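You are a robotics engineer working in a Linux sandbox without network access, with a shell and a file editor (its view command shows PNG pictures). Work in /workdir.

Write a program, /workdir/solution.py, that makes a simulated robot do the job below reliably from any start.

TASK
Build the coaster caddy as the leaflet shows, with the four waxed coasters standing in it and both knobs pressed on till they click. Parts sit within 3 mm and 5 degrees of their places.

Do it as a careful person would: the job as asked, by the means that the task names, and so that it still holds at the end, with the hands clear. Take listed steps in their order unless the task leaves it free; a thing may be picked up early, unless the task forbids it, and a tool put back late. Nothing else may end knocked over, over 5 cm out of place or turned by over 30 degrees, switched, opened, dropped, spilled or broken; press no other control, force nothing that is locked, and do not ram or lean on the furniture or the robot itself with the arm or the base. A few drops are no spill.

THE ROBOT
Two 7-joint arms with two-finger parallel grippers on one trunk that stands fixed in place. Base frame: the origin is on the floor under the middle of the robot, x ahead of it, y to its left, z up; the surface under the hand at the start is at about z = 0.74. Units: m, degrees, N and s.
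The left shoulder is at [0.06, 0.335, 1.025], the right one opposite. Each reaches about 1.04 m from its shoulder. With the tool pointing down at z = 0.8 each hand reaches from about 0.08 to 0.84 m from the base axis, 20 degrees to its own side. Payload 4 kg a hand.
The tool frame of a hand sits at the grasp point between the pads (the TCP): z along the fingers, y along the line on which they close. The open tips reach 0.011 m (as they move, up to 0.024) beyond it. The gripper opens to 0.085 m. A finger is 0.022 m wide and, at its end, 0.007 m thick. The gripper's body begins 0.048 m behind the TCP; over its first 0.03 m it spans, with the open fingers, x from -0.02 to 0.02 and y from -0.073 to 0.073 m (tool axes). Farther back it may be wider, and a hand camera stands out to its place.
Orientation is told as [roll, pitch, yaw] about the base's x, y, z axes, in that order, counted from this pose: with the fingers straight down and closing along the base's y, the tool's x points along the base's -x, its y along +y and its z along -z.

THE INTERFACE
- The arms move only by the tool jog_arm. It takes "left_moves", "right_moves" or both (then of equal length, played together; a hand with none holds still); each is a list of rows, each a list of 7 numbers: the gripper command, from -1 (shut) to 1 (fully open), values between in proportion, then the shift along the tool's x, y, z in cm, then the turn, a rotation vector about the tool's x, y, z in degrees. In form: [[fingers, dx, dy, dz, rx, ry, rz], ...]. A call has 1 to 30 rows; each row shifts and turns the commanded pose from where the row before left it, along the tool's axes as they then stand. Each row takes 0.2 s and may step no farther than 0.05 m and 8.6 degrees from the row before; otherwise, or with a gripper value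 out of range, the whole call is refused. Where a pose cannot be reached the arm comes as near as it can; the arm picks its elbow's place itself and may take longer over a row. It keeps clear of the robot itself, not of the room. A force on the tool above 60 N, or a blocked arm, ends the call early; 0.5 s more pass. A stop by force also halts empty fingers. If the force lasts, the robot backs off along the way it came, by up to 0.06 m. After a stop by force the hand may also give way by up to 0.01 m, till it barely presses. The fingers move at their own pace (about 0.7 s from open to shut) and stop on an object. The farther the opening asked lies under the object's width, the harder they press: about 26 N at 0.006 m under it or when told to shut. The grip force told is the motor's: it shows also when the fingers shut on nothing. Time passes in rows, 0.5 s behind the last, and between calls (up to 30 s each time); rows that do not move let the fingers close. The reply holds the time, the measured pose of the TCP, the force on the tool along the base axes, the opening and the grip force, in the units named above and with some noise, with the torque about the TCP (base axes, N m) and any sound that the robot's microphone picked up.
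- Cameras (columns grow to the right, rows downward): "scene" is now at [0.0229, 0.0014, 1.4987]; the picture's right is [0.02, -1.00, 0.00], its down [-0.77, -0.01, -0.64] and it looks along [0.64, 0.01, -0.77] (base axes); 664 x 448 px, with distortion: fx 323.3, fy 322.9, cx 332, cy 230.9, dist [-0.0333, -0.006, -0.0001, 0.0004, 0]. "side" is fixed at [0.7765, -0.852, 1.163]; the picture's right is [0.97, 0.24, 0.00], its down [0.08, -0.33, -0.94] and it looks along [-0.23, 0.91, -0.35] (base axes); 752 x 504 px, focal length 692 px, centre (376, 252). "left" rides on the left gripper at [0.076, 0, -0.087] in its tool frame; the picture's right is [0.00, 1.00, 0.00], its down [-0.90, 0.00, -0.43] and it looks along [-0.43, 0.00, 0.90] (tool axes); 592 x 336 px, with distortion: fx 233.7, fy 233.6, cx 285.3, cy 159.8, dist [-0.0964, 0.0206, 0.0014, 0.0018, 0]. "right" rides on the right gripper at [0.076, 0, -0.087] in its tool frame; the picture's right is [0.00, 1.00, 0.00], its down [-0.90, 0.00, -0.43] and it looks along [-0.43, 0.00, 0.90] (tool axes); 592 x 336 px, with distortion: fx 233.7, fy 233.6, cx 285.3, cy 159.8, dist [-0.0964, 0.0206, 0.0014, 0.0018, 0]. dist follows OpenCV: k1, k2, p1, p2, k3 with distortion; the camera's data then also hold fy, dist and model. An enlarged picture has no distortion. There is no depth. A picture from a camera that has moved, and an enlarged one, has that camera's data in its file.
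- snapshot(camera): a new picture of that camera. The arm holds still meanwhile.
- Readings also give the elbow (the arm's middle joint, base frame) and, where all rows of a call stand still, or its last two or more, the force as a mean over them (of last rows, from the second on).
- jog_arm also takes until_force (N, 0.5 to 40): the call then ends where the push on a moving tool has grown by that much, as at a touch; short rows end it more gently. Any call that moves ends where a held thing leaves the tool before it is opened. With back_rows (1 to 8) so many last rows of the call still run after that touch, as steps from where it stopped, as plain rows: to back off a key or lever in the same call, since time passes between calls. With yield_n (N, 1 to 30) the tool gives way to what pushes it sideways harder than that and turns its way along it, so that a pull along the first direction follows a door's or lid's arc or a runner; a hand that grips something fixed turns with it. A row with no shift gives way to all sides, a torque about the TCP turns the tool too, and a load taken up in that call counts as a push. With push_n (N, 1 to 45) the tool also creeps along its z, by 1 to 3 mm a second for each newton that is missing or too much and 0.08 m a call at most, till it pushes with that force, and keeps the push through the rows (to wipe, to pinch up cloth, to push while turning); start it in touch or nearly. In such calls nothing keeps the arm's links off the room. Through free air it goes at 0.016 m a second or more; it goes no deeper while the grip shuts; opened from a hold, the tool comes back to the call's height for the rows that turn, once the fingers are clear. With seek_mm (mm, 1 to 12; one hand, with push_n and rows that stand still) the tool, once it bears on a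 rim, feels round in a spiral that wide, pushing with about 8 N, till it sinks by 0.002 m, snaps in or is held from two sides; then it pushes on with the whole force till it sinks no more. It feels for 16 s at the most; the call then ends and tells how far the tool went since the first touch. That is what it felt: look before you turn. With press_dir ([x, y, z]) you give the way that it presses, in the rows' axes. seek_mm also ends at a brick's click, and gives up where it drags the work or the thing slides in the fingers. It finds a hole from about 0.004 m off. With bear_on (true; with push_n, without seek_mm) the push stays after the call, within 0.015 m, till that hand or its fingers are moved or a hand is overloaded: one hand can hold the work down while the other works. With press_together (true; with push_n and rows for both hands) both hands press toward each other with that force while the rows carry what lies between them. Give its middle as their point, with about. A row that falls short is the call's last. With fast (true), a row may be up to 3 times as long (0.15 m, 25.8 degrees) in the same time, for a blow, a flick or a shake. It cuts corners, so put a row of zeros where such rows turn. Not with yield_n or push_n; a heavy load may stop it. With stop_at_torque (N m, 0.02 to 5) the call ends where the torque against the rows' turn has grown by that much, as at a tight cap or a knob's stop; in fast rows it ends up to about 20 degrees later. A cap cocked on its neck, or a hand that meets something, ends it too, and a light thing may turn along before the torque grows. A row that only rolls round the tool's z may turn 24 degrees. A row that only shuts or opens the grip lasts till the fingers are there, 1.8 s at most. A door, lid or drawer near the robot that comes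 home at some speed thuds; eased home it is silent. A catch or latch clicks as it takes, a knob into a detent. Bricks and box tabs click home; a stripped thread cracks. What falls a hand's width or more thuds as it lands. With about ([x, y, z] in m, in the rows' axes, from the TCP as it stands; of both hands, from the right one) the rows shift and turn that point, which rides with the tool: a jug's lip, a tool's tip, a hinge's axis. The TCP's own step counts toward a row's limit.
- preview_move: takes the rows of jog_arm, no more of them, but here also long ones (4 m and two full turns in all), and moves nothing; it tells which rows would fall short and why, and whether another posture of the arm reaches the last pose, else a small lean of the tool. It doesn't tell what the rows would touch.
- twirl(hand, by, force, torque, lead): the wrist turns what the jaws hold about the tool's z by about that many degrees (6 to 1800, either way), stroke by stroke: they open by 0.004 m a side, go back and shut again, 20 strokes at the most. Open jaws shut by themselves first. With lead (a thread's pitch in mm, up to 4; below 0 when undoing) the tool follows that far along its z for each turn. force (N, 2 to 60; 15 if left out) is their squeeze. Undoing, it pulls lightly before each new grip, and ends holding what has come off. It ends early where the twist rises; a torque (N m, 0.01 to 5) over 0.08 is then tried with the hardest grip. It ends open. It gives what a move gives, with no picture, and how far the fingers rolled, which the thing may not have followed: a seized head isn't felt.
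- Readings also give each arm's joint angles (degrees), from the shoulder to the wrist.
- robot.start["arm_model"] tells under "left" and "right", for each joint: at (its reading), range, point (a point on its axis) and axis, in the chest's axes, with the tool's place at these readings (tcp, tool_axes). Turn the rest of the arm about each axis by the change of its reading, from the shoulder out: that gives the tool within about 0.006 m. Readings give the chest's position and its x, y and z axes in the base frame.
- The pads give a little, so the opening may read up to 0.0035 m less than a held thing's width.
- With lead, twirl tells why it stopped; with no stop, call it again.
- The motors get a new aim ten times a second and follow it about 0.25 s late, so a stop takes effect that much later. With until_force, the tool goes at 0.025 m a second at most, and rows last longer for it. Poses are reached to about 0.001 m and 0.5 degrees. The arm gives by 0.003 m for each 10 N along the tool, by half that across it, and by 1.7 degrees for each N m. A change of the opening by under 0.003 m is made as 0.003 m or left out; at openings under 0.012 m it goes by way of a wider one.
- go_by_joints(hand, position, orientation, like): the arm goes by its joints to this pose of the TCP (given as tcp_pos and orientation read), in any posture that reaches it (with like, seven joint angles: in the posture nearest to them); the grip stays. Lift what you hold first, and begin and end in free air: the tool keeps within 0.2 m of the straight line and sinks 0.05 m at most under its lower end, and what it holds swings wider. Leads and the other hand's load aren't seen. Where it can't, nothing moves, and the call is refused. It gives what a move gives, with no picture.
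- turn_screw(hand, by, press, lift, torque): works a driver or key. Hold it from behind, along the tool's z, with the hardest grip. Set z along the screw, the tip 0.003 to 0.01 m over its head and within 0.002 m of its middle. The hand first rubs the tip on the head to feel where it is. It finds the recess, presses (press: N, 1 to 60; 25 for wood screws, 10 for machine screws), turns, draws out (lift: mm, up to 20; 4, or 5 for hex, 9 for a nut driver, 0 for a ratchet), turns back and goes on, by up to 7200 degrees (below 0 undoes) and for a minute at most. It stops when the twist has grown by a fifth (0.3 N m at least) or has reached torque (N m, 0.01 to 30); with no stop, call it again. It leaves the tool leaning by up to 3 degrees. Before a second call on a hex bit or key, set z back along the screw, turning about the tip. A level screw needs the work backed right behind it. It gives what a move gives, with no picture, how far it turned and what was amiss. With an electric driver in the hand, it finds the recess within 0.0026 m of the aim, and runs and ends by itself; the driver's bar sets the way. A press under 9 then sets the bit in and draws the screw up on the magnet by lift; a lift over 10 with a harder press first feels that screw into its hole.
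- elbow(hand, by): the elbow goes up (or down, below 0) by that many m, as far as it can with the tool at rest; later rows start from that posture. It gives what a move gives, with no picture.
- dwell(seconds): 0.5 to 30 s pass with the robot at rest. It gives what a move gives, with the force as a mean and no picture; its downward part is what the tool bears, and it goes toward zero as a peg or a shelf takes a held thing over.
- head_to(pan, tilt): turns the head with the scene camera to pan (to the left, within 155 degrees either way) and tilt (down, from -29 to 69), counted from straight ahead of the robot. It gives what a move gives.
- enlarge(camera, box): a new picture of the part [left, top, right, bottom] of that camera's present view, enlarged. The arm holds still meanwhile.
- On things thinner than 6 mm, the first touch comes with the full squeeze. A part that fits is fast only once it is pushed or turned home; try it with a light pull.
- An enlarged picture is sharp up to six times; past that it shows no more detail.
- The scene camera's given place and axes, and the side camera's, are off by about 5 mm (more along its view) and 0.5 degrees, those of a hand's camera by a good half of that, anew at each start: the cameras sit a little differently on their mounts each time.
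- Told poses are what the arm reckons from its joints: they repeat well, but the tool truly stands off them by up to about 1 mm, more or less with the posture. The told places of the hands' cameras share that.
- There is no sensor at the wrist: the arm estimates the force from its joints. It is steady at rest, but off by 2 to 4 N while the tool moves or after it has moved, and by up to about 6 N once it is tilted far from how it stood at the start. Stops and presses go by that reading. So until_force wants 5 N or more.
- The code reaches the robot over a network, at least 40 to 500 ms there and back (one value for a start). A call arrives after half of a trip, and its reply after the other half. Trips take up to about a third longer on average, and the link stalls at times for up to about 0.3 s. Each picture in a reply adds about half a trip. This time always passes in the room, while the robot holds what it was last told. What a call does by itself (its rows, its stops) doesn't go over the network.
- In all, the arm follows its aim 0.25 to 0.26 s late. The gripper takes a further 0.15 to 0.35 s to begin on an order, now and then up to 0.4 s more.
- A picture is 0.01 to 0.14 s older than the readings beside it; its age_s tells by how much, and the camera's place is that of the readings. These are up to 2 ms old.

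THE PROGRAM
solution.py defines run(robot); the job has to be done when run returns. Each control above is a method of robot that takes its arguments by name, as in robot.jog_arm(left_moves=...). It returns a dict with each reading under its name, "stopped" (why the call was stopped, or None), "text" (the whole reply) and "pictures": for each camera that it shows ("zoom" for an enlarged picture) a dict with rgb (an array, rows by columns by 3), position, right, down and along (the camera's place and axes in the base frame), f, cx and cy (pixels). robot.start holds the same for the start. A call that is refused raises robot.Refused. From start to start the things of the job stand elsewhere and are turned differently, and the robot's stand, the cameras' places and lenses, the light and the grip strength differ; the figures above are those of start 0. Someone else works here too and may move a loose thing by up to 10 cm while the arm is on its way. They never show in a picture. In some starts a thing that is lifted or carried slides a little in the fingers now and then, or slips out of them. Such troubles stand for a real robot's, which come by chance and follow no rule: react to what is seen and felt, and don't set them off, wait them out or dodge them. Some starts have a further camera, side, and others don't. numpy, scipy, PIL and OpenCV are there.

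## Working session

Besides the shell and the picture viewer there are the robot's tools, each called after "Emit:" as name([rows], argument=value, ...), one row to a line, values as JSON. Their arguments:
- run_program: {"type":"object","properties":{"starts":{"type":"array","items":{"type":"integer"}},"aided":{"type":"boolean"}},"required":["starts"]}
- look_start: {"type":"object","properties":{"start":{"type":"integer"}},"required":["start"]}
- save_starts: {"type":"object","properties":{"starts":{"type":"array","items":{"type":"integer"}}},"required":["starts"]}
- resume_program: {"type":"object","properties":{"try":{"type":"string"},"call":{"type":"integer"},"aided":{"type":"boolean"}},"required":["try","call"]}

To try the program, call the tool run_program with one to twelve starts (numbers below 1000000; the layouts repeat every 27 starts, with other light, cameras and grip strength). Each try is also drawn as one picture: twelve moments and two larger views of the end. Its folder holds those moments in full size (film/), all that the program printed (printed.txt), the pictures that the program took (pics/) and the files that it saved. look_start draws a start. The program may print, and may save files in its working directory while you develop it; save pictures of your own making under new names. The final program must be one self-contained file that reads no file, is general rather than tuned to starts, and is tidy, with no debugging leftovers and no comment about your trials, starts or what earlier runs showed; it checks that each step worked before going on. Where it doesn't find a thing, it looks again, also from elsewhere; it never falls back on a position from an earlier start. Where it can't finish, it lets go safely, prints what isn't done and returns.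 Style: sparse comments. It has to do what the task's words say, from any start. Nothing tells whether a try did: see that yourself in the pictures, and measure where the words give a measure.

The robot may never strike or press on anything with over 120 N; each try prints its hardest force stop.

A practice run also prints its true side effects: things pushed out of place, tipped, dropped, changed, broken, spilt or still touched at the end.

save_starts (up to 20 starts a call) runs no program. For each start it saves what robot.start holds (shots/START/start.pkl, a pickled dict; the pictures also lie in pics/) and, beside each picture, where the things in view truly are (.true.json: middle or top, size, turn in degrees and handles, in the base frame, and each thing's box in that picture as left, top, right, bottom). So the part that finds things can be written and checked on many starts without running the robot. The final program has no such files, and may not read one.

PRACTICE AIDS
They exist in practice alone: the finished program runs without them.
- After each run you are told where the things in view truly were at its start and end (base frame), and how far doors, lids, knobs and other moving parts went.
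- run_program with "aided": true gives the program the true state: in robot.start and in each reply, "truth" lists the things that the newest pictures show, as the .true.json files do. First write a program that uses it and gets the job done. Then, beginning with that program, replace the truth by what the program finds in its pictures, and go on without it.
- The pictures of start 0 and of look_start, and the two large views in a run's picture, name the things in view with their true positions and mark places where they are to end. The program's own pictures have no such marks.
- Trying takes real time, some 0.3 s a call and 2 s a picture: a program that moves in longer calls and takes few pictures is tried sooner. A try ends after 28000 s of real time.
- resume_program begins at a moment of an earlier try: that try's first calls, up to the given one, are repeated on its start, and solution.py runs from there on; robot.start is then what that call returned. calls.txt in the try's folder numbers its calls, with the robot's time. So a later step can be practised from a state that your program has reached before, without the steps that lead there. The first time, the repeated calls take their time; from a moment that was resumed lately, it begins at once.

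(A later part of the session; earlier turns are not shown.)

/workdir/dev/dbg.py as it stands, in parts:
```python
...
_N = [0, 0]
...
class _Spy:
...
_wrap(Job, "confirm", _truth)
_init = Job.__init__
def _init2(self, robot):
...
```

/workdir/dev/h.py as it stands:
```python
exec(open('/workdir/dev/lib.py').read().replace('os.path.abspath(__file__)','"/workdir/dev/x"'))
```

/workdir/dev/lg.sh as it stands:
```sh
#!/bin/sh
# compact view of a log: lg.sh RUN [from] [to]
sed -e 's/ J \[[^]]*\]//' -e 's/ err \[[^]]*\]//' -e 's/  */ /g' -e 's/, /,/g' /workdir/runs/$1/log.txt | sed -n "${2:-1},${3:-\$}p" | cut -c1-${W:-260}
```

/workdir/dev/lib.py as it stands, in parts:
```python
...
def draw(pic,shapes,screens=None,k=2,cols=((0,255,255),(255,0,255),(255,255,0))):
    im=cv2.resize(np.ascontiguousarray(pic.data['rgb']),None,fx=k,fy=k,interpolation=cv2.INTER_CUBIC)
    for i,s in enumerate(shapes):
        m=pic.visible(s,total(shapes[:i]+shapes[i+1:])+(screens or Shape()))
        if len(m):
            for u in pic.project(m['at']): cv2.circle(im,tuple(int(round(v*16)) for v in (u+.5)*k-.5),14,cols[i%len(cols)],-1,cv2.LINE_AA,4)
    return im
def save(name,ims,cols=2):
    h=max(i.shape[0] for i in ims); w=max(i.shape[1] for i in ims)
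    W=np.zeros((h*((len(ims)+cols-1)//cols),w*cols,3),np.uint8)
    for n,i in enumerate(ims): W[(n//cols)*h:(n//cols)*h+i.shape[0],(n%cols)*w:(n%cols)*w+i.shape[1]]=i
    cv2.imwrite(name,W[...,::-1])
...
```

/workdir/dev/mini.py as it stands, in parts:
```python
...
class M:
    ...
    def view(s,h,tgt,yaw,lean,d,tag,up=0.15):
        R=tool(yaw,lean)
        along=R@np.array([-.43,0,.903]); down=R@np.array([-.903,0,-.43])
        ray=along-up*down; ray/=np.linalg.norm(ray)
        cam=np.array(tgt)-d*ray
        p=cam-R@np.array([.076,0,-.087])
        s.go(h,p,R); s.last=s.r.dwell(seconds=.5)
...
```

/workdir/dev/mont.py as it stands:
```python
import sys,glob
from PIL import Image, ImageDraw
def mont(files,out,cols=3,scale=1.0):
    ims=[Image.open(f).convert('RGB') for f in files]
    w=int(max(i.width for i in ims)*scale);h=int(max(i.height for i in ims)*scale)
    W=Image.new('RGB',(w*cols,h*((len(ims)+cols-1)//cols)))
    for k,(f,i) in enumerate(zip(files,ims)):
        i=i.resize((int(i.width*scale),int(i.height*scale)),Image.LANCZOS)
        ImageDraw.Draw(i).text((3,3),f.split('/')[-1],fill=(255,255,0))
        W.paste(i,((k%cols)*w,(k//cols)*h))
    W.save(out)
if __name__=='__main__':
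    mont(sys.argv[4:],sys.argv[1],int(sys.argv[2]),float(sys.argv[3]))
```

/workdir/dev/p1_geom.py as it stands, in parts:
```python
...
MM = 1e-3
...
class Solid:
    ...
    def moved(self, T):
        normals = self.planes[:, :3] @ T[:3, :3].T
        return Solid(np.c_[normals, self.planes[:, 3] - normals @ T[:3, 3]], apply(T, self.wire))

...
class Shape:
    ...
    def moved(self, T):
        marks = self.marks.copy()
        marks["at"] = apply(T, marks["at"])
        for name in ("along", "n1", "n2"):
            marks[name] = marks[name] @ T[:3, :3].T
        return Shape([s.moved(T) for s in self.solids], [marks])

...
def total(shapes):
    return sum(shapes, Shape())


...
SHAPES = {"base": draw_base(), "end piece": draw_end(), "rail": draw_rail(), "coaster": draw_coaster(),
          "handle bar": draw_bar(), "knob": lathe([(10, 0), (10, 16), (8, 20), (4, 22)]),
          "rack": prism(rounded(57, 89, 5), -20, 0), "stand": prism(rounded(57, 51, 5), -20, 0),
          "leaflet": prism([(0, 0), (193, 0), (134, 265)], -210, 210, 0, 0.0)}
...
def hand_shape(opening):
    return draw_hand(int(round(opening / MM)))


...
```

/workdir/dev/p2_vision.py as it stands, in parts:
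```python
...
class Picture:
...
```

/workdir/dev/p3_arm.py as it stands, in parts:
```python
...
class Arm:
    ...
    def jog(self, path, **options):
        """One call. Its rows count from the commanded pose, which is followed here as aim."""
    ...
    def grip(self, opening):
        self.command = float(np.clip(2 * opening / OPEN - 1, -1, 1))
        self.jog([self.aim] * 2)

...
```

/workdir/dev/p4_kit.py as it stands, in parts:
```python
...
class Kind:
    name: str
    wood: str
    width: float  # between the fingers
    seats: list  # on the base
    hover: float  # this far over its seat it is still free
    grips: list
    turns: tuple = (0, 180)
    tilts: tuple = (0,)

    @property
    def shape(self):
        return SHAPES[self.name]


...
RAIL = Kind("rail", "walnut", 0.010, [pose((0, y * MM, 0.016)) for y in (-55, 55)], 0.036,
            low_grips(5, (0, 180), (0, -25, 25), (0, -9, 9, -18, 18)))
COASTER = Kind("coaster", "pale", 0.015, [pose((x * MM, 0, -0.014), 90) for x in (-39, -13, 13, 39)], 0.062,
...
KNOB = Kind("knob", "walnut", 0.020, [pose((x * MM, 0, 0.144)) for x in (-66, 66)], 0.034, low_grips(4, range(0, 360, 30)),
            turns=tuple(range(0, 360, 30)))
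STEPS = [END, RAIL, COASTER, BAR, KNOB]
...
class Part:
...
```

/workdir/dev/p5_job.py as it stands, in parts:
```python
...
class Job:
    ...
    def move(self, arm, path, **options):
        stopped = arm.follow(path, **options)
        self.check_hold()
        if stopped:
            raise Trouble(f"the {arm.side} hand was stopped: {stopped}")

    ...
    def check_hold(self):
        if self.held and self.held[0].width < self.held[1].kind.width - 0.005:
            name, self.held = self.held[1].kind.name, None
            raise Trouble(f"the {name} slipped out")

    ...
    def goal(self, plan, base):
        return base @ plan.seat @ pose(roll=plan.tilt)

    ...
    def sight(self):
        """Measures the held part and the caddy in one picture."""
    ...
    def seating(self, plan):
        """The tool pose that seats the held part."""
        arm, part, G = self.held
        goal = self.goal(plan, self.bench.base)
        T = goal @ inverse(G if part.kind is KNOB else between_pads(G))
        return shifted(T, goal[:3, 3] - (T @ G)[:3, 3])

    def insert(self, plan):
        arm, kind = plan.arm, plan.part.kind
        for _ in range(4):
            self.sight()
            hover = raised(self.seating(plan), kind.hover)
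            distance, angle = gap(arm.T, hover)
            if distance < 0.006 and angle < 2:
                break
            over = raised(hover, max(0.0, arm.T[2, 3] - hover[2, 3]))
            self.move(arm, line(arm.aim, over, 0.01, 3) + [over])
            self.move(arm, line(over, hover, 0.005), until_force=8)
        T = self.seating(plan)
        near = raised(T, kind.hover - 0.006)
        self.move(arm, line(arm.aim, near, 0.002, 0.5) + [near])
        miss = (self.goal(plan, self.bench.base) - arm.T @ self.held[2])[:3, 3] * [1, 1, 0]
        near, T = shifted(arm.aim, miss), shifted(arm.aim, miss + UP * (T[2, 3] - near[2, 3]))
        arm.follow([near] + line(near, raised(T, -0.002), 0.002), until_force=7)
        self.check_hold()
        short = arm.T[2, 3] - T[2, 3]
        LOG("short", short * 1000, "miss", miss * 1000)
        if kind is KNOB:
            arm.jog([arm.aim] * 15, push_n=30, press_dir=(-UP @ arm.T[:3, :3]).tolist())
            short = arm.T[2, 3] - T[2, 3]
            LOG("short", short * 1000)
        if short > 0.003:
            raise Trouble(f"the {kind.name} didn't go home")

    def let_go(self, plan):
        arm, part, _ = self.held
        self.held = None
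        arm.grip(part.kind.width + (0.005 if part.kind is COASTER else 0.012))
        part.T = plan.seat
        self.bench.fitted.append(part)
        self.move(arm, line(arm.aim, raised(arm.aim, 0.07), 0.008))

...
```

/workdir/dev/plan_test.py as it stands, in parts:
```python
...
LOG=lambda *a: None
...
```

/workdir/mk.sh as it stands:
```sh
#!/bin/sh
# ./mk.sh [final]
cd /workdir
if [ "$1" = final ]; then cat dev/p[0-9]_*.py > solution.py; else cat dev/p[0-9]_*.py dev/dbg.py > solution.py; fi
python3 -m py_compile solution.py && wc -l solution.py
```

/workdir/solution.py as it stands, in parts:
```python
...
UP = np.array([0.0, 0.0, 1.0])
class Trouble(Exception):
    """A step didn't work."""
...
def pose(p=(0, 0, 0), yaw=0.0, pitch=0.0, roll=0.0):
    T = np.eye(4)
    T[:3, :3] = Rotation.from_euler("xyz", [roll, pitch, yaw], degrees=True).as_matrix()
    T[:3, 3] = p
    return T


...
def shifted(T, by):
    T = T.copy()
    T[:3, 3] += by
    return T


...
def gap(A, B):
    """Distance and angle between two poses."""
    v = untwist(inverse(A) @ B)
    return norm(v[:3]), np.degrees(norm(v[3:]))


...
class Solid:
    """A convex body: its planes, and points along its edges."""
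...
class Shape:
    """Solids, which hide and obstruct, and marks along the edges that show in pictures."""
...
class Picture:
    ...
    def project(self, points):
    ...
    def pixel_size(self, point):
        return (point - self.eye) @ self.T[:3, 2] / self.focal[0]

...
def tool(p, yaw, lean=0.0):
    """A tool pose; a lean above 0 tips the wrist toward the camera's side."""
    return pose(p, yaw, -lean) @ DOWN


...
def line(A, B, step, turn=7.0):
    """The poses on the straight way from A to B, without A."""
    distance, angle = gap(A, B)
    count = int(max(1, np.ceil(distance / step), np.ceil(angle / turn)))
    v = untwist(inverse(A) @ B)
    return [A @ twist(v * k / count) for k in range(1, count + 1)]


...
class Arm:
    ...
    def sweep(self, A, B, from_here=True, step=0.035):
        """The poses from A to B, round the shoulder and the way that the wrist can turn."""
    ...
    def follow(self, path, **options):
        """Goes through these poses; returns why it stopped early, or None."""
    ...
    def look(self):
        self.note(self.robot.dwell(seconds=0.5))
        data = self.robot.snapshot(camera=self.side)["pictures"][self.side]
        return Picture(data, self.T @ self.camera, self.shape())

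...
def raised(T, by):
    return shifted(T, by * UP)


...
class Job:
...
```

```bash
cd /workdir; grep STOP runs/014_start3/log.txt; ls runs/014_start3 runs/014_start3/film; cat > dev/view.py <<'E'
# view.py RUN N [N...]: pictures with the believed world drawn in
exec(open('/workdir/dev/h.py').read())
def load(run,n):
    st=pickle.load(open(f'/workdir/runs/{run}/p{n:03d}.pkl','rb'))
    hand=total(hand_shape(w).moved(T) for s,T,w in st['hand'] if s==st['tag'])
    return st,Picture(st['data'],st['T'],hand)
def shapes_of(st):
    sh=[]
    if st['base'] is not None: sh.append((SHAPES['base']+total(SHAPES[n].moved(T) for n,T in st['fitted'])).moved(st['base']))
    sh.append(total(SHAPES[n].moved(T) for n,T,_ in st['loose'])+total(SHAPES[n].moved(T) for n,T in st['fixed'].items()))
    if st['held']:
        T=[T for s,T,w in st['hand'] if s==st['held'][0]][0]; sh.append(SHAPES[st['held'][1]].moved(T@st['held'][2]))
    return sh
if __name__=='__main__':
    ims=[]; k=float(os.environ.get('K',2))
    for n in sys.argv[2:]:
        st,p=load(sys.argv[1],int(n)); ims.append(draw(p,[] if os.environ.get('RAW') else shapes_of(st),k=k))
    save('/workdir/tmp/o.png',ims,int(os.environ.get('C',1)))
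E
python3 dev/view.py 014_start3 66
```

```text
 123   #68 t132 r 18 {'until_force': 7} [0.5116, -0.0986, 0.8123] [0.1, 0.0, -168.8] F [-0.1, -0.5, 1.8] w 0.0099 J [ 28  42   2  92  -2  46 -14] STOP stopped in row 16 (right hand): the force on the tool changed by as much as was asked; the commanded pose now lies on the row's line, as far along as the tool got
runs/014_start3:
calls.txt
film
film.png
log.txt
p005.pkl
p010.pkl
p016.pkl
p020.pkl
p027.pkl
p032.pkl
p038.pkl
p042.pkl
p049.pkl
p054.pkl
p062.pkl
p066.pkl
pics
printed.txt
solution.py

runs/014_start3/film:
00_0s.png
01_11s.png
02_19s.png
03_33s.png
04_46s.png
05_56s.png
06_62s.png
07_75s.png
08_88s.png
09_102s.png
10_116s.png
11_132s.png
```

View /workdir/tmp/o.png

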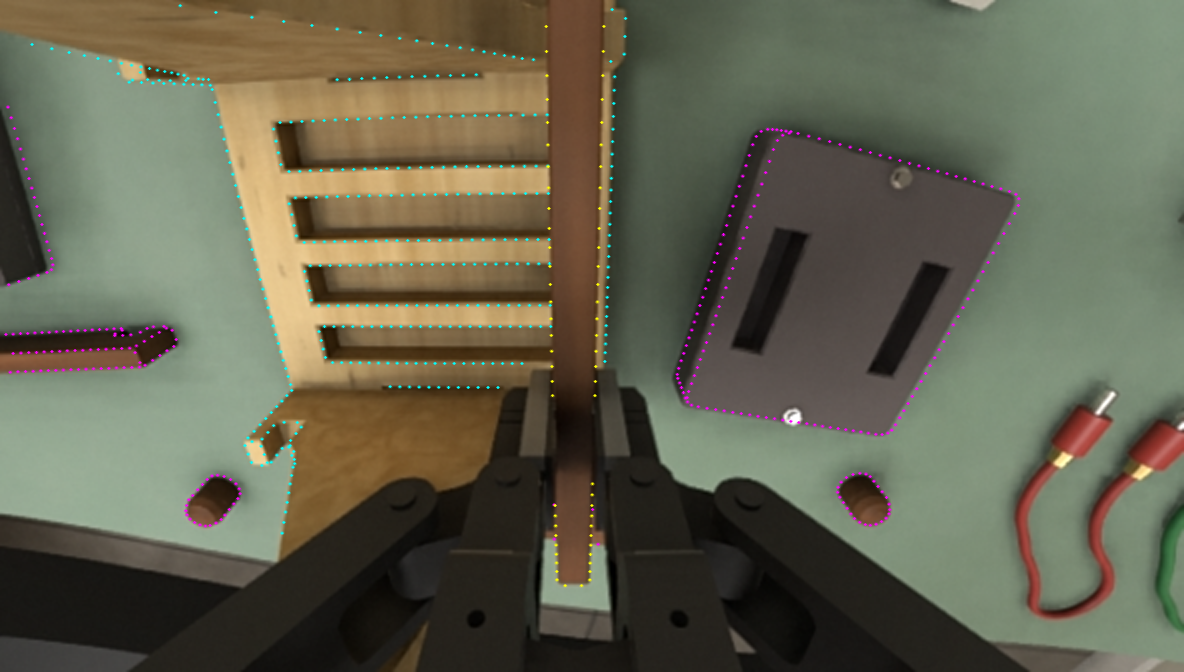

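```bash
cd /workdir; cat > dev/x.sh <<'E'
#!/bin/sh
# x.sh FILE: the library plus an experiment
cd /workdir; cat dev/p[0-9]_*.py dev/dbg.py $1 > solution.py; python3 -m py_compile solution.py
E
chmod +x dev/x.sh; cat > tmp/e1.py <<'E'
def zoom(arm, target, radius, name):
    p = arm.look(); u = p.project(np.array(target)); r = radius / p.pixel_size(np.array(target))
    box = np.clip([u - (r * 1.76, r), u + (r * 1.76, r)], 0, p.size).astype(int).ravel().tolist()
    z = arm.robot.enlarge(camera=arm.side, box=box)["pictures"]["zoom"]
    cv2.imwrite(name + ".png", z["rgb"][..., ::-1])
def run(robot):
    job = Job(_Spy(robot)); L, R = job.arms
    R.command = -1
    T = tool((0.50, 0.035, 0.87), -90, 40)
    L.follow(L.sweep(L.aim, raised(T, 0.12) @ pose((0,0,-0.08))))
    L.follow(line(L.aim, T @ pose((0,0,-0.08)), 0.02), until_force=8)
    zoom(L, (0.472, -0.107, 0.785), 0.03, "a1")
    zoom(L, (0.602, -0.081, 0.785), 0.03, "a2")
E
dev/x.sh tmp/e1.py
```

```text
(no output)
```

Emit:
resume_program(try="014_start3", call=68, aided=true)

```text
start 3: the program ran to its end; ended at 147 s after 8 calls; force stops 0; side effects: caddy rail0 is still touched; picture: runs/015_start3/film.png
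truly, at the start (base frame, m): caddy base middle [0.526, -0.04, 0.75], turned -169.0 degrees; waxed coaster middle [0.535, 0.299, 0.792], turned 0.0 degrees; waxed coaster middle [0.535, 0.253, 0.792], turned 0.0 degrees; waxed coaster middle [0.535, 0.207, 0.792], turned 0.0 degrees; waxed coaster middle [0.535, 0.161, 0.792], turned 0.0 degrees; caddy end piece middle [0.535, -0.173, 0.83], turned -90.0 degrees; caddy rail middle [0.379, 0.212, 0.751], turned -82.0 degrees; caddy end piece middle [0.535, -0.237, 0.83], turned -90.0 degrees; caddy rail middle [0.436, 0.165, 0.751], turned -76.0 degrees; caddy handle bar middle [0.388, -0.1, 0.746], turned 91.0 degrees; caddy knob middle [0.43, -0.276, 0.751], turned 85.0 degrees; caddy knob middle [0.359, 0.073, 0.751], turned 94.0 degrees; coaster caddy leaflet middle [0.744, -0.008, 0.873], turned -90.0 degrees; red hose plug middle [0.495, -0.378, 0.747], turned -90.0 degrees; red hose plug middle [0.495, -0.432, 0.747], turned -90.0 degrees; red trainer hose middle [0.403, -0.443, 0.744]
truly, at the end (base frame, m): caddy base middle [0.526, -0.04, 0.75], turned -169.0 degrees; waxed coaster middle [0.535, 0.299, 0.792], turned 0.0 degrees; waxed coaster middle [0.535, 0.253, 0.792], turned 0.0 degrees; waxed coaster middle [0.535, 0.207, 0.792], turned 0.0 degrees; waxed coaster middle [0.535, 0.161, 0.792], turned 0.0 degrees; caddy end piece middle [0.461, -0.053, 0.831], turned -169.0 degrees; caddy rail middle [0.536, -0.094, 0.795], turned -169.0 degrees; caddy end piece middle [0.591, -0.027, 0.831], turned 11.0 degrees; caddy rail middle [0.436, 0.165, 0.751], turned -76.0 degrees; caddy handle bar middle [0.388, -0.1, 0.746], turned 91.0 degrees; caddy knob middle [0.43, -0.276, 0.751], turned 85.0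 degrees; caddy knob middle [0.359, 0.073, 0.751], turned 94.0 degrees; coaster caddy leaflet middle [0.744, -0.008, 0.873], turned -90.0 degrees; red hose plug middle [0.495, -0.378, 0.747], turned -90.0 degrees; red hose plug middle [0.495, -0.432, 0.747], turned -90.0 degrees; red trainer hose middle [0.403, -0.443, 0.744]
```

```bash
cd /workdir; dev/lg.sh 015_start3; python3 dev/mont.py tmp/o.png 2 0.7 runs/015_start3/a1.png runs/015_start3/a2.png runs/015_start3/pics/*left*.png
```

```text
 116 #1 t138 l 23 [0.5004,0.0869,1.0517] [0.1,-39.9,-90.1] F [2.1,-0.3,-1.0] w 0.0853 
 122 #2 t144 l 7 {'until_force': 8} [0.5006,0.0853,0.9317] [0.1,-39.9,-90.2] F [1.3,-0.4,-0.3] w 0.0853 
 124 #4 snapshot left
 125 #5 enlarge left
 127 #7 snapshot left
 128 #8 enlarge left
```

View /workdir/tmp/o.png

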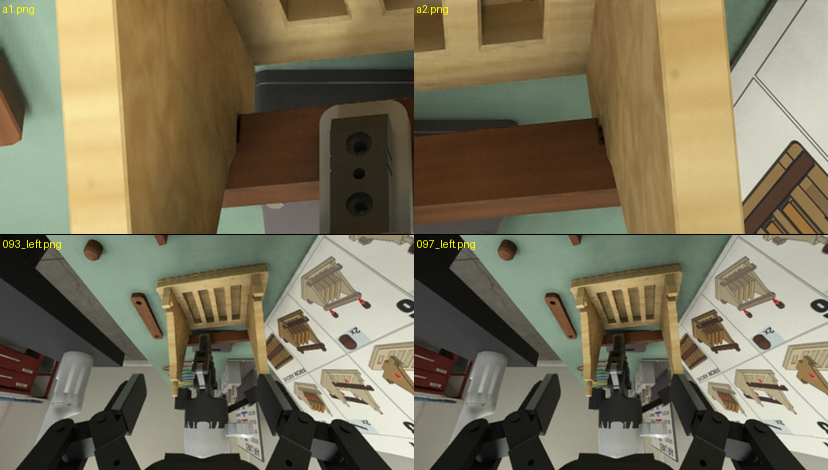

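```bash
cd /workdir; python3 - <<'E'
import cv2,numpy as np
a=cv2.imread('runs/015_start3/a1.png'); b=cv2.imread('runs/015_start3/a2.png'); print(a.shape)
A=a[130:250,290:400]; B=b[130:250,210:320]
o=np.hstack([cv2.resize(x,None,fx=5,fy=5,interpolation=cv2.INTER_CUBIC) for x in (A,B)])
cv2.imwrite('tmp/o.png',(255*(o/255.)**0.6).astype(np.uint8))
E
```

```text
(335, 592, 3)
```

View /workdir/tmp/o.png

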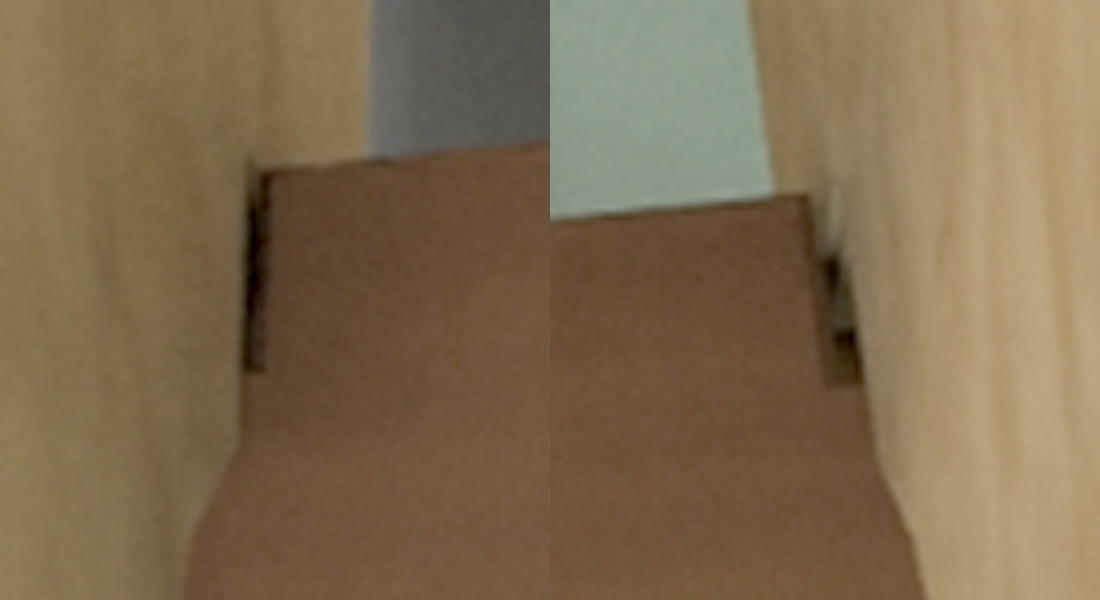

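```bash
cd /workdir; cat > tmp/e1.py <<'E'
def run(robot):
    job = Job(_Spy(robot)); L, R = job.arms
    R.command = -1
    T = raised(R.aim, -0.002)
    R.jog([T] * 3)
    for x in (1.5, -1.5, 3, -3, 0):
        B = T @ pose((x * MM, 0, 0))
        R.jog(line(R.aim, B, 0.0005) + [B]); R.aim = B
        if R.T[2, 3] < T[2, 3] + 0.0007: break
    B = raised(T, -0.008)
    R.jog(line(R.aim, B, 0.001), until_force=7)
    R.grip(0.022)
    R.jog(line(R.aim, raised(R.aim, 0.05), 0.008))
E
dev/x.sh tmp/e1.py
```

```text
(no output)
```

Emit:
resume_program(try="014_start3", call=68, aided=true)

```text
start 3: the program ran to its end; ended at 141 s after 5 calls; force stops 0; side effects: none; picture: runs/016_start3/film.png
truly, at the start (base frame, m): caddy base middle [0.526, -0.04, 0.75], turned -169.0 degrees; waxed coaster middle [0.535, 0.299, 0.792], turned 0.0 degrees; waxed coaster middle [0.535, 0.253, 0.792], turned 0.0 degrees; waxed coaster middle [0.535, 0.207, 0.792], turned 0.0 degrees; waxed coaster middle [0.535, 0.161, 0.792], turned 0.0 degrees; caddy end piece middle [0.535, -0.173, 0.83], turned -90.0 degrees; caddy rail middle [0.379, 0.212, 0.751], turned -82.0 degrees; caddy end piece middle [0.535, -0.237, 0.83], turned -90.0 degrees; caddy rail middle [0.436, 0.165, 0.751], turned -76.0 degrees; caddy handle bar middle [0.388, -0.1, 0.746], turned 91.0 degrees; caddy knob middle [0.43, -0.276, 0.751], turned 85.0 degrees; caddy knob middle [0.359, 0.073, 0.751], turned 94.0 degrees; coaster caddy leaflet middle [0.744, -0.008, 0.873], turned -90.0 degrees; red hose plug middle [0.495, -0.378, 0.747], turned -90.0 degrees; red hose plug middle [0.495, -0.432, 0.747], turned -90.0 degrees; red trainer hose middle [0.403, -0.443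, 0.744]
truly, at the end (base frame, m): caddy base middle [0.526, -0.04, 0.75], turned -169.0 degrees; waxed coaster middle [0.535, 0.299, 0.792], turned 0.0 degrees; waxed coaster middle [0.535, 0.253, 0.792], turned 0.0 degrees; waxed coaster middle [0.535, 0.207, 0.792], turned 0.0 degrees; waxed coaster middle [0.535, 0.161, 0.792], turned 0.0 degrees; caddy end piece middle [0.462, -0.053, 0.831], turned -169.0 degrees; caddy rail middle [0.537, -0.093, 0.787], turned -169.0 degrees; caddy end piece middle [0.591, -0.027, 0.831], turned 11.0 degrees; caddy rail middle [0.436, 0.165, 0.751], turned -76.0 degrees; caddy handle bar middle [0.388, -0.1, 0.746], turned 91.0 degrees; caddy knob middle [0.43, -0.276, 0.751], turned 85.0 degrees; caddy knob middle [0.359, 0.073, 0.751], turned 94.0 degrees; coaster caddy leaflet middle [0.744, -0.008, 0.873], turned -90.0 degrees; red hose plug middle [0.495, -0.378, 0.747], turned -90.0 degrees; red hose plug middle [0.495, -0.432, 0.747], turned -90.0 degrees; red trainer hose middle [0.403, -0.443, 0.744]
```

```bash
cd /workdir; dev/lg.sh 016_start3
```

```text
 4 #1 t133 r 3 [0.5107,-0.0994,0.8107] [0.0,0.0,-168.8] F [0.9,-0.5,1.7] w 0.0099 
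 6 #2 t135 r 5 [0.5119,-0.0983,0.8094] [0.0,0.0,-168.8] F [1.0,-0.7,1.1] w 0.0099 
 9 #3 t137 r 9 {'until_force': 7} [0.5116,-0.0984,0.8045] [0.0,0.1,-168.8] F [1.1,-0.6,6.8] w 0.0099 
 12 #4 t139 r 2 [0.5114,-0.0984,0.8045] [0.0,0.1,-168.8] F [0.5,-0.7,1.5] w 0.022 
 13 #5 t141 r 7 [0.5107,-0.0985,0.8515] [0.0,0.1,-168.8] F [0.1,-0.8,1.4] w 0.022 
```

```bash
cd /workdir; python3 - <<'E'
p='dev/p5_job.py'; s=open(p).read()
a=s.index('    def insert(self, plan)'); b=s.index('    def let_go')
s=s[:a]+'''    def line_up(self, plan):
        """Holds the part just over its seat; returns the aim that would seat it."""
        arm, kind = plan.arm, plan.part.kind
        for _ in range(4):
            self.sight()
            hover = raised(self.seating(plan), kind.hover)
            distance, angle = gap(arm.T, hover)
            if distance < 0.006 and angle < 2:
                break
            over = raised(hover, max(0.0, arm.T[2, 3] - hover[2, 3]))
            self.move(arm, line(arm.aim, over, 0.01, 3) + [over])
            self.move(arm, line(over, hover, 0.005), until_force=8)
        near = raised(hover, -0.006)
        self.move(arm, line(arm.aim, near, 0.002, 0.5) + [near])
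        miss = (self.goal(plan, self.bench.base) - arm.T @ self.held[2])[:3, 3]
        LOG("miss", miss * 1000)
        return shifted(arm.aim, miss)

    def lower(self, arm, T):
        """Goes down toward T till the part bears; returns how far short of T it is."""
        over = raised(T, max(0.0, arm.aim[2, 3] - T[2, 3]))
        arm.follow([over] + line(over, raised(T, -0.002), 0.002), until_force=7)
        self.check_hold()
        LOG("short", (arm.T[2, 3] - T[2, 3]) * 1000)
        return arm.T[2, 3] - T[2, 3]

    def insert(self, plan):
        arm, kind = plan.arm, plan.part.kind
        for _ in range(3):
            T = self.line_up(plan)
            short = self.lower(arm, T)
            for x, y in kind.rubs:
                if short > kind.proud:
                    aside = shifted(T, (self.bench.base @ plan.seat)[:3, :2] @ (x * MM, y * MM))
                    pressed = raised(arm.aim, -0.003)
                    self.move(arm, [pressed] + line(pressed, raised(aside, pressed[2, 3] - T[2, 3]), 0.0005))
                    short = self.lower(arm, aside)
            if short <= kind.proud:
                if kind is KNOB:
                    arm.jog([arm.aim] * 15, push_n=30, press_dir=(-UP @ arm.T[:3, :3]).tolist())
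                    LOG("short", (arm.T[2, 3] - T[2, 3]) * 1000)
                return
            self.move(arm, line(arm.aim, raised(T, kind.hover), 0.004))
        raise Trouble(f"the {kind.name} didn't go home")

'''+s[b:]
open(p,'w').write(s)
p='dev/p4_kit.py'; s=open(p).read()
s=s.replace('''    tilts: tuple = (0,)
''','''    tilts: tuple = (0,)
    proud: float = 0.004  # stopped higher over its seat, it sits on a rim
    rubs: tuple = ((0, 2), (0, -2), (2, 0), (-2, 0))  # mm, to feel for the way in
''')
s=s.replace("(0, -9, 9, -18, 18)))","(0, -9, 9, -18, 18)),\n            rubs=((1.5, 0), (-1.5, 0), (3, 0), (-3, 0)))")
s=s.replace("turns=tuple(range(0, 360, 30)))","turns=tuple(range(0, 360, 30)), proud=0.008)")
open(p,'w').write(s)
p='dev/dbg.py'; s=open(p).read()
s=s.replace('''_init = Job.__init__''','''_KINDS = {k.name: k for k in STEPS}
def _dump(job):
    b = job.bench
    pickle.dump(dict(base=b.base, fixed=b.fixed, rough=b.rough, keep_off=[(q.planes, q.wire) for q in b.keep_off.solids],
                     loose=[(p.kind.name, p.T, p.rough) for p in b.loose], fitted=[(p.kind.name, p.T) for p in b.fitted],
                     arms=[(a.camera, a.aim, a.command) for a in job.arms]), open("s%03d.pkl" % _N[0], "wb"))
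    LOG("STATE at call", _N[0])
def _restore(job, st):
    b = job.bench
    b.base, b.fixed, b.rough, b.keep_off = st["base"], st["fixed"], st["rough"], Shape([Solid(*q) for q in st["keep_off"]])
    b.loose = [Part(_KINDS[n], T, r) for n, T, r in st["loose"]]; b.fitted = [Part(_KINDS[n], T) for n, T in st["fitted"]]
    for a, v in zip(job.arms, st["arms"]): a.camera, a.aim, a.command = v
_fit_one = Job.fit_one
def _fit_one2(self, kind):
    _dump(self); return _fit_one(self, kind)
Job.fit_one = _fit_one2
_init = Job.__init__''')
open(p,'w').write(s)
E
cat > dev/resume.sh <<'E'
#!/bin/sh
# resume.sh RUN CALL [extra file]: dev build that takes up the state saved at that call
cd /workdir; cat dev/p[0-9]_*.py dev/dbg.py > solution.py
python3 - $1 $2 >> solution.py <<'P'
import sys,base64
d=base64.b64encode(open('/workdir/runs/%s/s%03d.pkl'%(sys.argv[1],int(sys.argv[2])),'rb').read()).decode()
print('import base64\n_ST = pickle.loads(base64.b64decode("%s"))\n_N[0] = %d\nJob.survey = lambda self: _restore(self, _ST)'%(d,int(sys.argv[2])))
P
[ -n "$3" ] && cat $3 >> solution.py
python3 -m py_compile solution.py
E
chmod +x dev/resume.sh; ./mk.sh
```

```text
1334 solution.py
```

Emit:
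run_program(starts=[3,5], aided=true)

```text
start 3: the program ran to its end; ended at 541 s after 275 calls; force stops 0; side effects: none; picture: runs/017_start3/film.png
truly, at the start (base frame, m): caddy base middle [0.526, -0.04, 0.75], turned -169.0 degrees; waxed coaster middle [0.535, 0.299, 0.792], turned 0.0 degrees; waxed coaster middle [0.535, 0.253, 0.792], turned 0.0 degrees; waxed coaster middle [0.535, 0.207, 0.792], turned 0.0 degrees; waxed coaster middle [0.535, 0.161, 0.792], turned 0.0 degrees; caddy end piece middle [0.535, -0.173, 0.83], turned -90.0 degrees; caddy rail middle [0.379, 0.212, 0.751], turned -82.0 degrees; caddy end piece middle [0.535, -0.237, 0.83], turned -90.0 degrees; caddy rail middle [0.436, 0.165, 0.751], turned -76.0 degrees; caddy handle bar middle [0.388, -0.1, 0.746], turned 91.0 degrees; caddy knob middle [0.43, -0.276, 0.751], turned 85.0 degrees; caddy knob middle [0.359, 0.073, 0.751], turned 94.0 degrees; coaster caddy leaflet middle [0.744, -0.008, 0.873], turned -90.0 degrees; red hose plug middle [0.495, -0.378, 0.747], turned -90.0 degrees; red hose plug middle [0.495, -0.432, 0.747], turned -90.0 degrees; red trainer hose middle [0.403, -0.443, 0.744]
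truly, at the end (base frame, m): caddy base middle [0.52, -0.039, 0.75], turned -168.0 degrees; waxed coaster middle [0.482, -0.047, 0.793], turned -77.0 degrees; waxed coaster middle [0.508, -0.042, 0.793], turned -78.0 degrees; waxed coaster middle [0.533, -0.037, 0.793], turned -78.0 degrees; waxed coaster middle [0.558, -0.031, 0.793], turned -78.0 degrees; caddy end piece middle [0.456, -0.053, 0.831], turned -168.0 degrees; caddy rail middle [0.532, -0.093, 0.787], turned -168.0 degrees; caddy end piece middle [0.584, -0.026, 0.831], turned 12.0 degrees; caddy rail middle [0.508, 0.015, 0.787], turned -168.0 degrees; caddy handle bar middle [0.52, -0.039, 0.898], turned -168.0 degrees; caddy knob middle [0.456, -0.053, 0.915], turned 94.0 degrees; caddy knob middle [0.584, -0.026, 0.915], turned 76.0 degrees; coaster caddy leaflet middle [0.744, -0.008, 0.873], turned -90.0 degrees; red hose plug middle [0.495, -0.378, 0.747], turned -90.0 degrees
Not done: the right hand was stopped: the pose is out of reach

start 5: the program ran to its end; ended at 270 s after 144 calls; force stops 0; side effects: caddy coaster2 is still touched; picture: runs/017_start5/film.png
truly, at the start (base frame, m): caddy base middle [0.428, -0.176, 0.75], turned -90.0 degrees; waxed coaster middle [0.435, 0.149, 0.792], turned 0.0 degrees; waxed coaster middle [0.435, 0.103, 0.792], turned 0.0 degrees; waxed coaster middle [0.435, 0.057, 0.792], turned 0.0 degrees; waxed coaster middle [0.435, 0.011, 0.792], turned 0.0 degrees; caddy end piece middle [0.435, -0.323, 0.83], turned -90.0 degrees; caddy rail middle [0.236, 0.073, 0.751], turned -90.0 degrees; caddy end piece middle [0.435, -0.387, 0.83], turned -90.0 degrees; caddy rail middle [0.304, 0.105, 0.751], turned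 84.0 degrees; caddy handle bar middle [0.296, -0.132, 0.746], turned -83.0 degrees; caddy knob middle [0.328, -0.273, 0.751], turned 63.0 degrees; caddy knob middle [0.467, -0.452, 0.751], turned 112.0 degrees; coaster caddy leaflet middle [0.631, -0.092, 0.873], turned -94.0 degrees; red hose plug middle [0.395, -0.528, 0.747], turned -90.0 degrees; red hose plug middle [0.395, -0.582, 0.747], turned -90.0 degrees
truly, at the end (base frame, m): caddy base middle [0.428, -0.174, 0.75], turned -90.0 degrees; waxed coaster middle [0.435, 0.149, 0.792], turned 0.0 degrees; waxed coaster middle [0.435, 0.103, 0.792], turned 0.0 degrees; waxed coaster middle [0.434, 0.056, 0.99], turned 0.0 degrees; waxed coaster middle [0.428, -0.134, 0.793], turned 0.0 degrees; caddy end piece middle [0.428, -0.24, 0.831], turned -89.0 degrees; caddy rail middle [0.483, -0.172, 0.787], turned -90.0 degrees; caddy end piece middle [0.428, -0.108, 0.831], turned -89.0 degrees; caddy rail middle [0.373, -0.175, 0.787], turned 90.0 degrees; caddy handle bar middle [0.296, -0.132, 0.746], turned -83.0 degrees; caddy knob middle [0.328, -0.273, 0.751], turned 63.0 degrees; caddy knob middle [0.467, -0.452, 0.751], turned 112.0 degrees; coaster caddy leaflet middle [0.631, -0.092, 0.873], turned -94.0 degrees
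Not done: the right hand was stopped: the pose is out of reach
```

```bash
cd /workdir; W=230 dev/lg.sh 017_start3 | grep "PLAN\|short\|STOP\|TROUBLE\|push_n\|sight\|confirm\|click\|sound" | sed 's/ | \[[^]]*\])/)/g' | cut -c1-170 | tail -n +12; dev/lg.sh 017_start3 | tail -22 | grep -v "fit check\|true"; echo; dev/lg.sh 017_start5 | tail -5
```

```text
 125 fit sight sup 1.00 n 62 chg [ 1.23 0.29 0.1 -0.01 0.03 -0.03] (511.4 -99.0 960.3)
 134 fit sight sup 0.97 n 61 chg [ 0.58 0.24 -0.02 0. -0.05 -0.06] (509.7 -99.3 827.3)
 141 short -0.8706226145972495
 148 fit confirm sup 0.99 n 82 chg [-0.28 0.13 3.85 -0.02 0.44 -0.1 ] (535.0 -94.0 779.8)
 150 PLAN rail right cost 1.75 part (435.4 165.3 740.0) grip (4.4 -0.0 32.0) rock 9 seat (0.0 55.0 16.0) 0
 172 fit sight sup 0.95 n 75 chg [-0.04 -0. 0.1 -0.02 -0.05 0.33] (515.1 12.4 890.6)
 179 fit sight sup 0.92 n 74 chg [ 1.95 -0.12 0.06 0.02 0.06 0.85] (516.7 14.8 833.2)
 184 #90 t177 r 17 {'until_force': 7} [0.5163,0.0151,0.8207] [0.2,-11.1,-169.3] F [-0.4,-1.5,2.5] w 0.0099 STOP stopped in row 14 (right hand): the force on the tool chan
 184 short 11.045557096535653
 188 #92 t180 r 7 {'until_force': 7} [0.5188,0.0161,0.8144] [0.0,-10.7,-169.0] F [0.0,-1.7,1.7] w 0.0099 STOP stopped in row 7 (right hand): the force on the tool changed
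 188 short 4.74555709653568
 194 #94 t185 r 5 {'until_force': 7} [0.5157,0.0158,0.8145] [0.2,-10.2,-169.0] F [0.1,-2.1,0.6] w 0.0099 STOP stopped in row 5 (right hand): the force on the tool changed
 194 short 4.845557096535669
 198 #96 t188 r 4 {'until_force': 7} [0.5197,0.0167,0.8147] [-0.3,-10.6,-169.0] F [-1.6,-3.2,1.8] w 0.0099 STOP stopped in row 4 (right hand): the force on the tool chang
 198 short 5.045557096535647
 204 #98 t194 r 5 {'until_force': 7} [0.5133,0.0153,0.8148] [-0.3,-10.6,-169.3] F [3.3,-0.2,2.4] w 0.0099 STOP stopped in row 5 (right hand): the force on the tool change
 204 short 5.145557096535636
 209 fit sight sup 0.72 n 74 chg [-0.09 0.11 -0.23 0.03 0.08 -1.36] (511.8 14.3 833.7)
 214 #103 t202 r 17 {'until_force': 7} [0.5099,0.0151,0.8282] [-0.1,-11.9,-167.9] F [-0.7,-1.8,1.1] w 0.0099 STOP stopped in row 11 (right hand): the force on the tool ch
 214 short 17.985873513441607
 217 #105 t205 r 11 {'until_force': 7} [0.5104,0.0139,0.8229] [0.4,-12.0,-167.8] F [2.3,-1.1,3.3] w 0.0099 STOP stopped in row 7 (right hand): the force on the tool chang
 217 short 12.685873513441525
 221 #107 t209 r 7 {'until_force': 7} [0.5088,0.0134,0.816] [0.0,-12.9,-168.2] F [1.6,-0.1,1.2] w 0.0099 STOP stopped in row 7 (right hand): the force on the tool changed
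 221 short 5.7858735134415085
 228 #109 t213 r 5 {'until_force': 7} [0.5119,0.015,0.8155] [0.2,-12.2,-167.8] F [0.9,-0.3,-0.4] w 0.0099 STOP stopped in row 5 (right hand): the force on the tool change
 228 short 5.2858735134415635
 234 short -1.7141264865584427
 242 fit confirm sup 0.98 n 90 chg [-0.07 -0.42 -0.52 0.08 0.07 -0.38] (505.2 13.5 775.5)
 244 PLAN coaster right cost 2.22 part (534.7 158.5 745.0) grip (-43.2 0.0 102.6) rock 0 seat (39.0 0.0 -14.0) 2
 266 fit sight sup 0.97 n 88 chg [ 0.48 0.43 0.09 0.37 -0.18 0.08] (545.3 4.9 1040.8)
 275 fit sight sup 0.98 n 88 chg [-0.06 0.23 -0. -0.13 0.07 0.06] (544.5 2.9 898.5)
 285 short -1.3519549291435284
 293 fit confirm sup 0.91 n 77 chg [-0.22 0.06 -0.53 -0.01 0.02 -0.16] (556.0 -32.6 745.5)
 294 PLAN coaster right cost 4.06 part (534.8 204.5 745.0) grip (-43.2 0.0 102.6) rock 0 seat (13.0 0.0 -14.0) 2
 311 fit sight sup 0.95 n 87 chg [ 0.88 -0.13 0.06 0.39 -0.26 0.2 ] (518.7 2.1 1016.4)
 317 fit sight sup 0.97 n 86 chg [-0.66 0.63 0.02 0.03 0.12 -0.07] (518.0 -1.0 898.5)
 322 #158 t310 r 27 {'until_force': 7} [0.5167,0.0051,0.863] [2.1,-20.1,-78.2] F [1.5,-0.6,5.1] w 0.0148 STOP stopped in row 25 (right hand): the force on the tool change
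 322 short 13.12806320794213
 331 short -1.2719367920578373
 341 fit confirm sup 0.96 n 97 chg [-0.24 0.07 0.41 -0.23 0.12 -0.41] (531.7 -38.4 746.4)
 342 PLAN coaster right cost 4.14 part (534.9 250.5 745.0) grip (-45.0 0.0 100.8) rock 0 seat (-13.0 0.0 -14.0) 2
 358 fit sight sup 0.89 n 74 chg [ 0.73 0.04 0.04 -0.01 -0.04 0.29] (496.4 -5.3 964.6)
 364 fit sight sup 0.95 n 77 chg [ 0.27 0.19 0.05 -0.14 0.12 0.15] (494.2 -8.3 898.5)
 370 #182 t357 r 27 {'until_force': 7} [0.4924,-0.0007,0.8611] [2.3,-30.1,-79.1] F [0.2,-1.0,2.2] w 0.0148 STOP stopped in row 27 (right hand): the force on the tool chan
 370 short 13.227631134569373
 376 #184 t362 r 9 {'until_force': 7} [0.4954,-0.0003,0.8473] [2.5,-29.5,-78.9] F [2.8,-1.5,2.8] w 0.0148 STOP stopped in row 9 (right hand): the force on the tool change
 376 short -0.5723688654305503
 385 fit confirm sup 0.97 n 76 chg [-0.21 0.67 0.89 -0.19 -0.84 -0.54] (507.1 -43.4 746.9)
 390 #190 preview left hand would fall short: row 14,15,16,17,18,19,20,21,22,23,24,25,26 (row 14: the arm would meet the other arm; short by 0.006 m and 6.0 degrees; 
 391 #191 preview left hand would fall short: row 21,22,23,24,25 (row 21: the arm would meet the other arm; short by 0.025 m and 5.0 degrees; another posture of the arm r
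 391 PLAN coaster right cost 4.75 part (535.1 296.5 745.0) grip (-45.0 0.0 100.8) rock 0 seat (-39.0 0.0 -14.0) 2
 410 fit sight sup 0.94 n 77 chg [ 1.38 0.02 0.05 0.07 -0.03 0.44] (472.2 -10.6 1013.4)
 420 fit sight sup 0.93 n 76 chg [ 0.07 -0.03 -0.01 -0.06 -0.03 0.12] (470.3 -14.0 897.5)
 428 short -0.753139379747747
 436 fit confirm sup 0.99 n 76 chg [-0.27 0.22 -0.21 -0.11 -0.5 0.26] (481.3 -49.2 745.8)
 437 PLAN handle bar right cost 1.65 part (388.2 -100.8 740.0) grip (-4.4 0.0 27.6) rock 0 seat (0.0 0.0 132.0) 0
 471 fit sight sup 0.94 n 108 chg [ 1.11 0.62 0.11 -0.02 -0. 0.59] (521.8 -36.7 959.3)
 475 fit sight sup 0.94 n 108 chg [-0.06 0.15 -0. -0.02 -0. 0.07] (518.6 -39.1 944.4)
 481 short -0.7348368896951119
 487 fit confirm sup 0.93 n 103 chg [ 0.05 0.42 -0.69 -0.07 -0. 0.05] (517.9 -40.0 891.3)
 497 PLAN knob right cost 1.44 part (430.6 -275.1 740.0) grip (0.0 0.0 28.0) rock 0 seat (-66.0 0.0 144.0) 0
 512 fit sight sup 0.94 n 16 chg [ 0.96 1.34 -0.01 -0.01 0. 0. ] (455.4 -52.6 949.8)
 516 #252 t492 r 17 {'until_force': 7} [0.4539,-0.0534,0.9398] [-0.1,0.0,-167.7] F [-0.6,-1.6,1.0] w 0.02 STOP stopped in row 15 (right hand): the force on the tool chang
 516 short 7.843443940559802
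 520 #253 t495 r 15 {'push_n': 30,'press_dir': [-2.710505431213761e-20,0.0017453283658983086,0.9999984769132876]} [0.4566,-0.0522,0.9279] [-0.3,0.9,-167.8] F [-1.3,-2.8,2
 520 short -4.0565560594402195
 526 fit confirm sup 0.64 n 14 chg [ 0.22 -0.29 -3.57 0.02 0.16 0.01] (454.1 -52.9 900.4)
 534 PLAN knob right cost 1.46 part (355.4 74.1 740.0) grip (0.0 0.0 28.0) rock 0 seat (66.0 0.0 144.0) 0
 554 fit sight sup 1.00 n 15 chg [ 1.66 1.21 -0.04 0.01 -0. 0. ] (583.9 -25.3 951.3)
 559 short -0.09872594220972086
 564 #273 t537 r 15 {'push_n': 30,'press_dir': [-0.0017453283658983088,0.0,0.9999984769132876]} [0.585,-0.0253,0.928] [-0.3,1.2,-168.2] F [-0.1,-3.3,30.9] w 0.02 heard: s
 564 short -4.998725942209625
 567 TROUBLE the right hand was stopped: the pose is out of reach
 535 #261 t509 r 5 [0.3547,0.0735,0.9522] [0.2,0.0,-150.0] F [1.7,-0.6,0.9] w 0.0853 
 537 #263 snapshot right
 538 #264 t512 r 4 [0.3565,0.0716,0.9524] [0.0,0.0,-149.7] F [1.2,-0.1,1.1] w 0.0365 
 544 #265 t518 r 27 {'until_force': 10} [0.356,0.0718,0.8178] [0.1,0.0,-149.7] F [0.1,-0.7,0.2] w 0.0365 
 546 #266 t520 r 10 {'until_force': 10} [0.3558,0.0723,0.7673] [0.1,0.0,-149.7] F [1.5,-0.9,1.5] w 0.0365 
 547 #267 t522 r 2 [0.3558,0.0723,0.7675] [0.1,0.0,-149.7] F [1.4,-0.9,1.6] w 0.02 
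 552 #268 t527 r 20 [0.5826,-0.0254,0.964] [-0.1,-0.3,-167.6] F [0.9,-1.1,-0.5] w 0.02 
 554 #270 snapshot right
 554 fit sight sup 1.00 n 15 chg [ 1.66 1.21 -0.04 0.01 -0. 0. ] (583.9 -25.3 951.3 | [-90. 0.1 12.4])
 556 #271 t530 r 4 [0.5811,-0.0256,0.9603] [0.0,-0.1,-168.1] F [1.1,-0.9,-0.3] w 0.02 
 556 miss [ 0.13 -0.63 -27.59]
 559 #272 t533 r 16 {'until_force': 7} [0.5818,-0.0264,0.9329] [0.0,0.1,-168.1] F [0.3,-1.6,4.6] w 0.02 
 559 short -0.09872594220972086
 564 #273 t537 r 15 {'push_n': 30,'press_dir': [-0.0017453283658983088,0.0,0.9999984769132876]} [0.585,-0.0253,0.928] [-0.3,1.2,-168.2] F [-0.1,-3.3,30.9] w 0.02 heard: snap
 564 short -4.998725942209625
 566 #274 t539 r 2 [0.5858,-0.0257,0.9271] [-0.2,1.1,-168.2] F [1.2,-0.7,0.6] w 0.0319 
 567 #275 t541 r 9 [0.5827,-0.0263,0.9749] [-0.1,0.0,-168.2] F [-0.2,-2.4,0.9] w 0.0319 
 567 TROUBLE the right hand was stopped: the pose is out of reach
 567 end

 276 #142 t264 r 22 {'until_force': 10} [0.48,0.0567,0.8483] [0.2,-20.1,179.5] F [2.0,-0.1,2.0] w 0.0307 
 278 #143 t265 r 2 [0.4799,0.0567,0.8484] [0.2,-20.1,180.0] F [1.6,-0.1,1.7] w 0.0149 
 283 #144 t270 r 22 [0.4789,0.0561,1.0458] [0.0,-20.0,180.0] F [1.6,0.3,-0.7] w 0.0149 right hand out of reach,approached as far as the arm can: row 15 (row 15: joint 6 at its end (1 is at the shoulder); short by 0.008 m and 0.0 degrees)
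 283 TROUBLE the right hand was stopped: the pose is out of reach
 283 end
```

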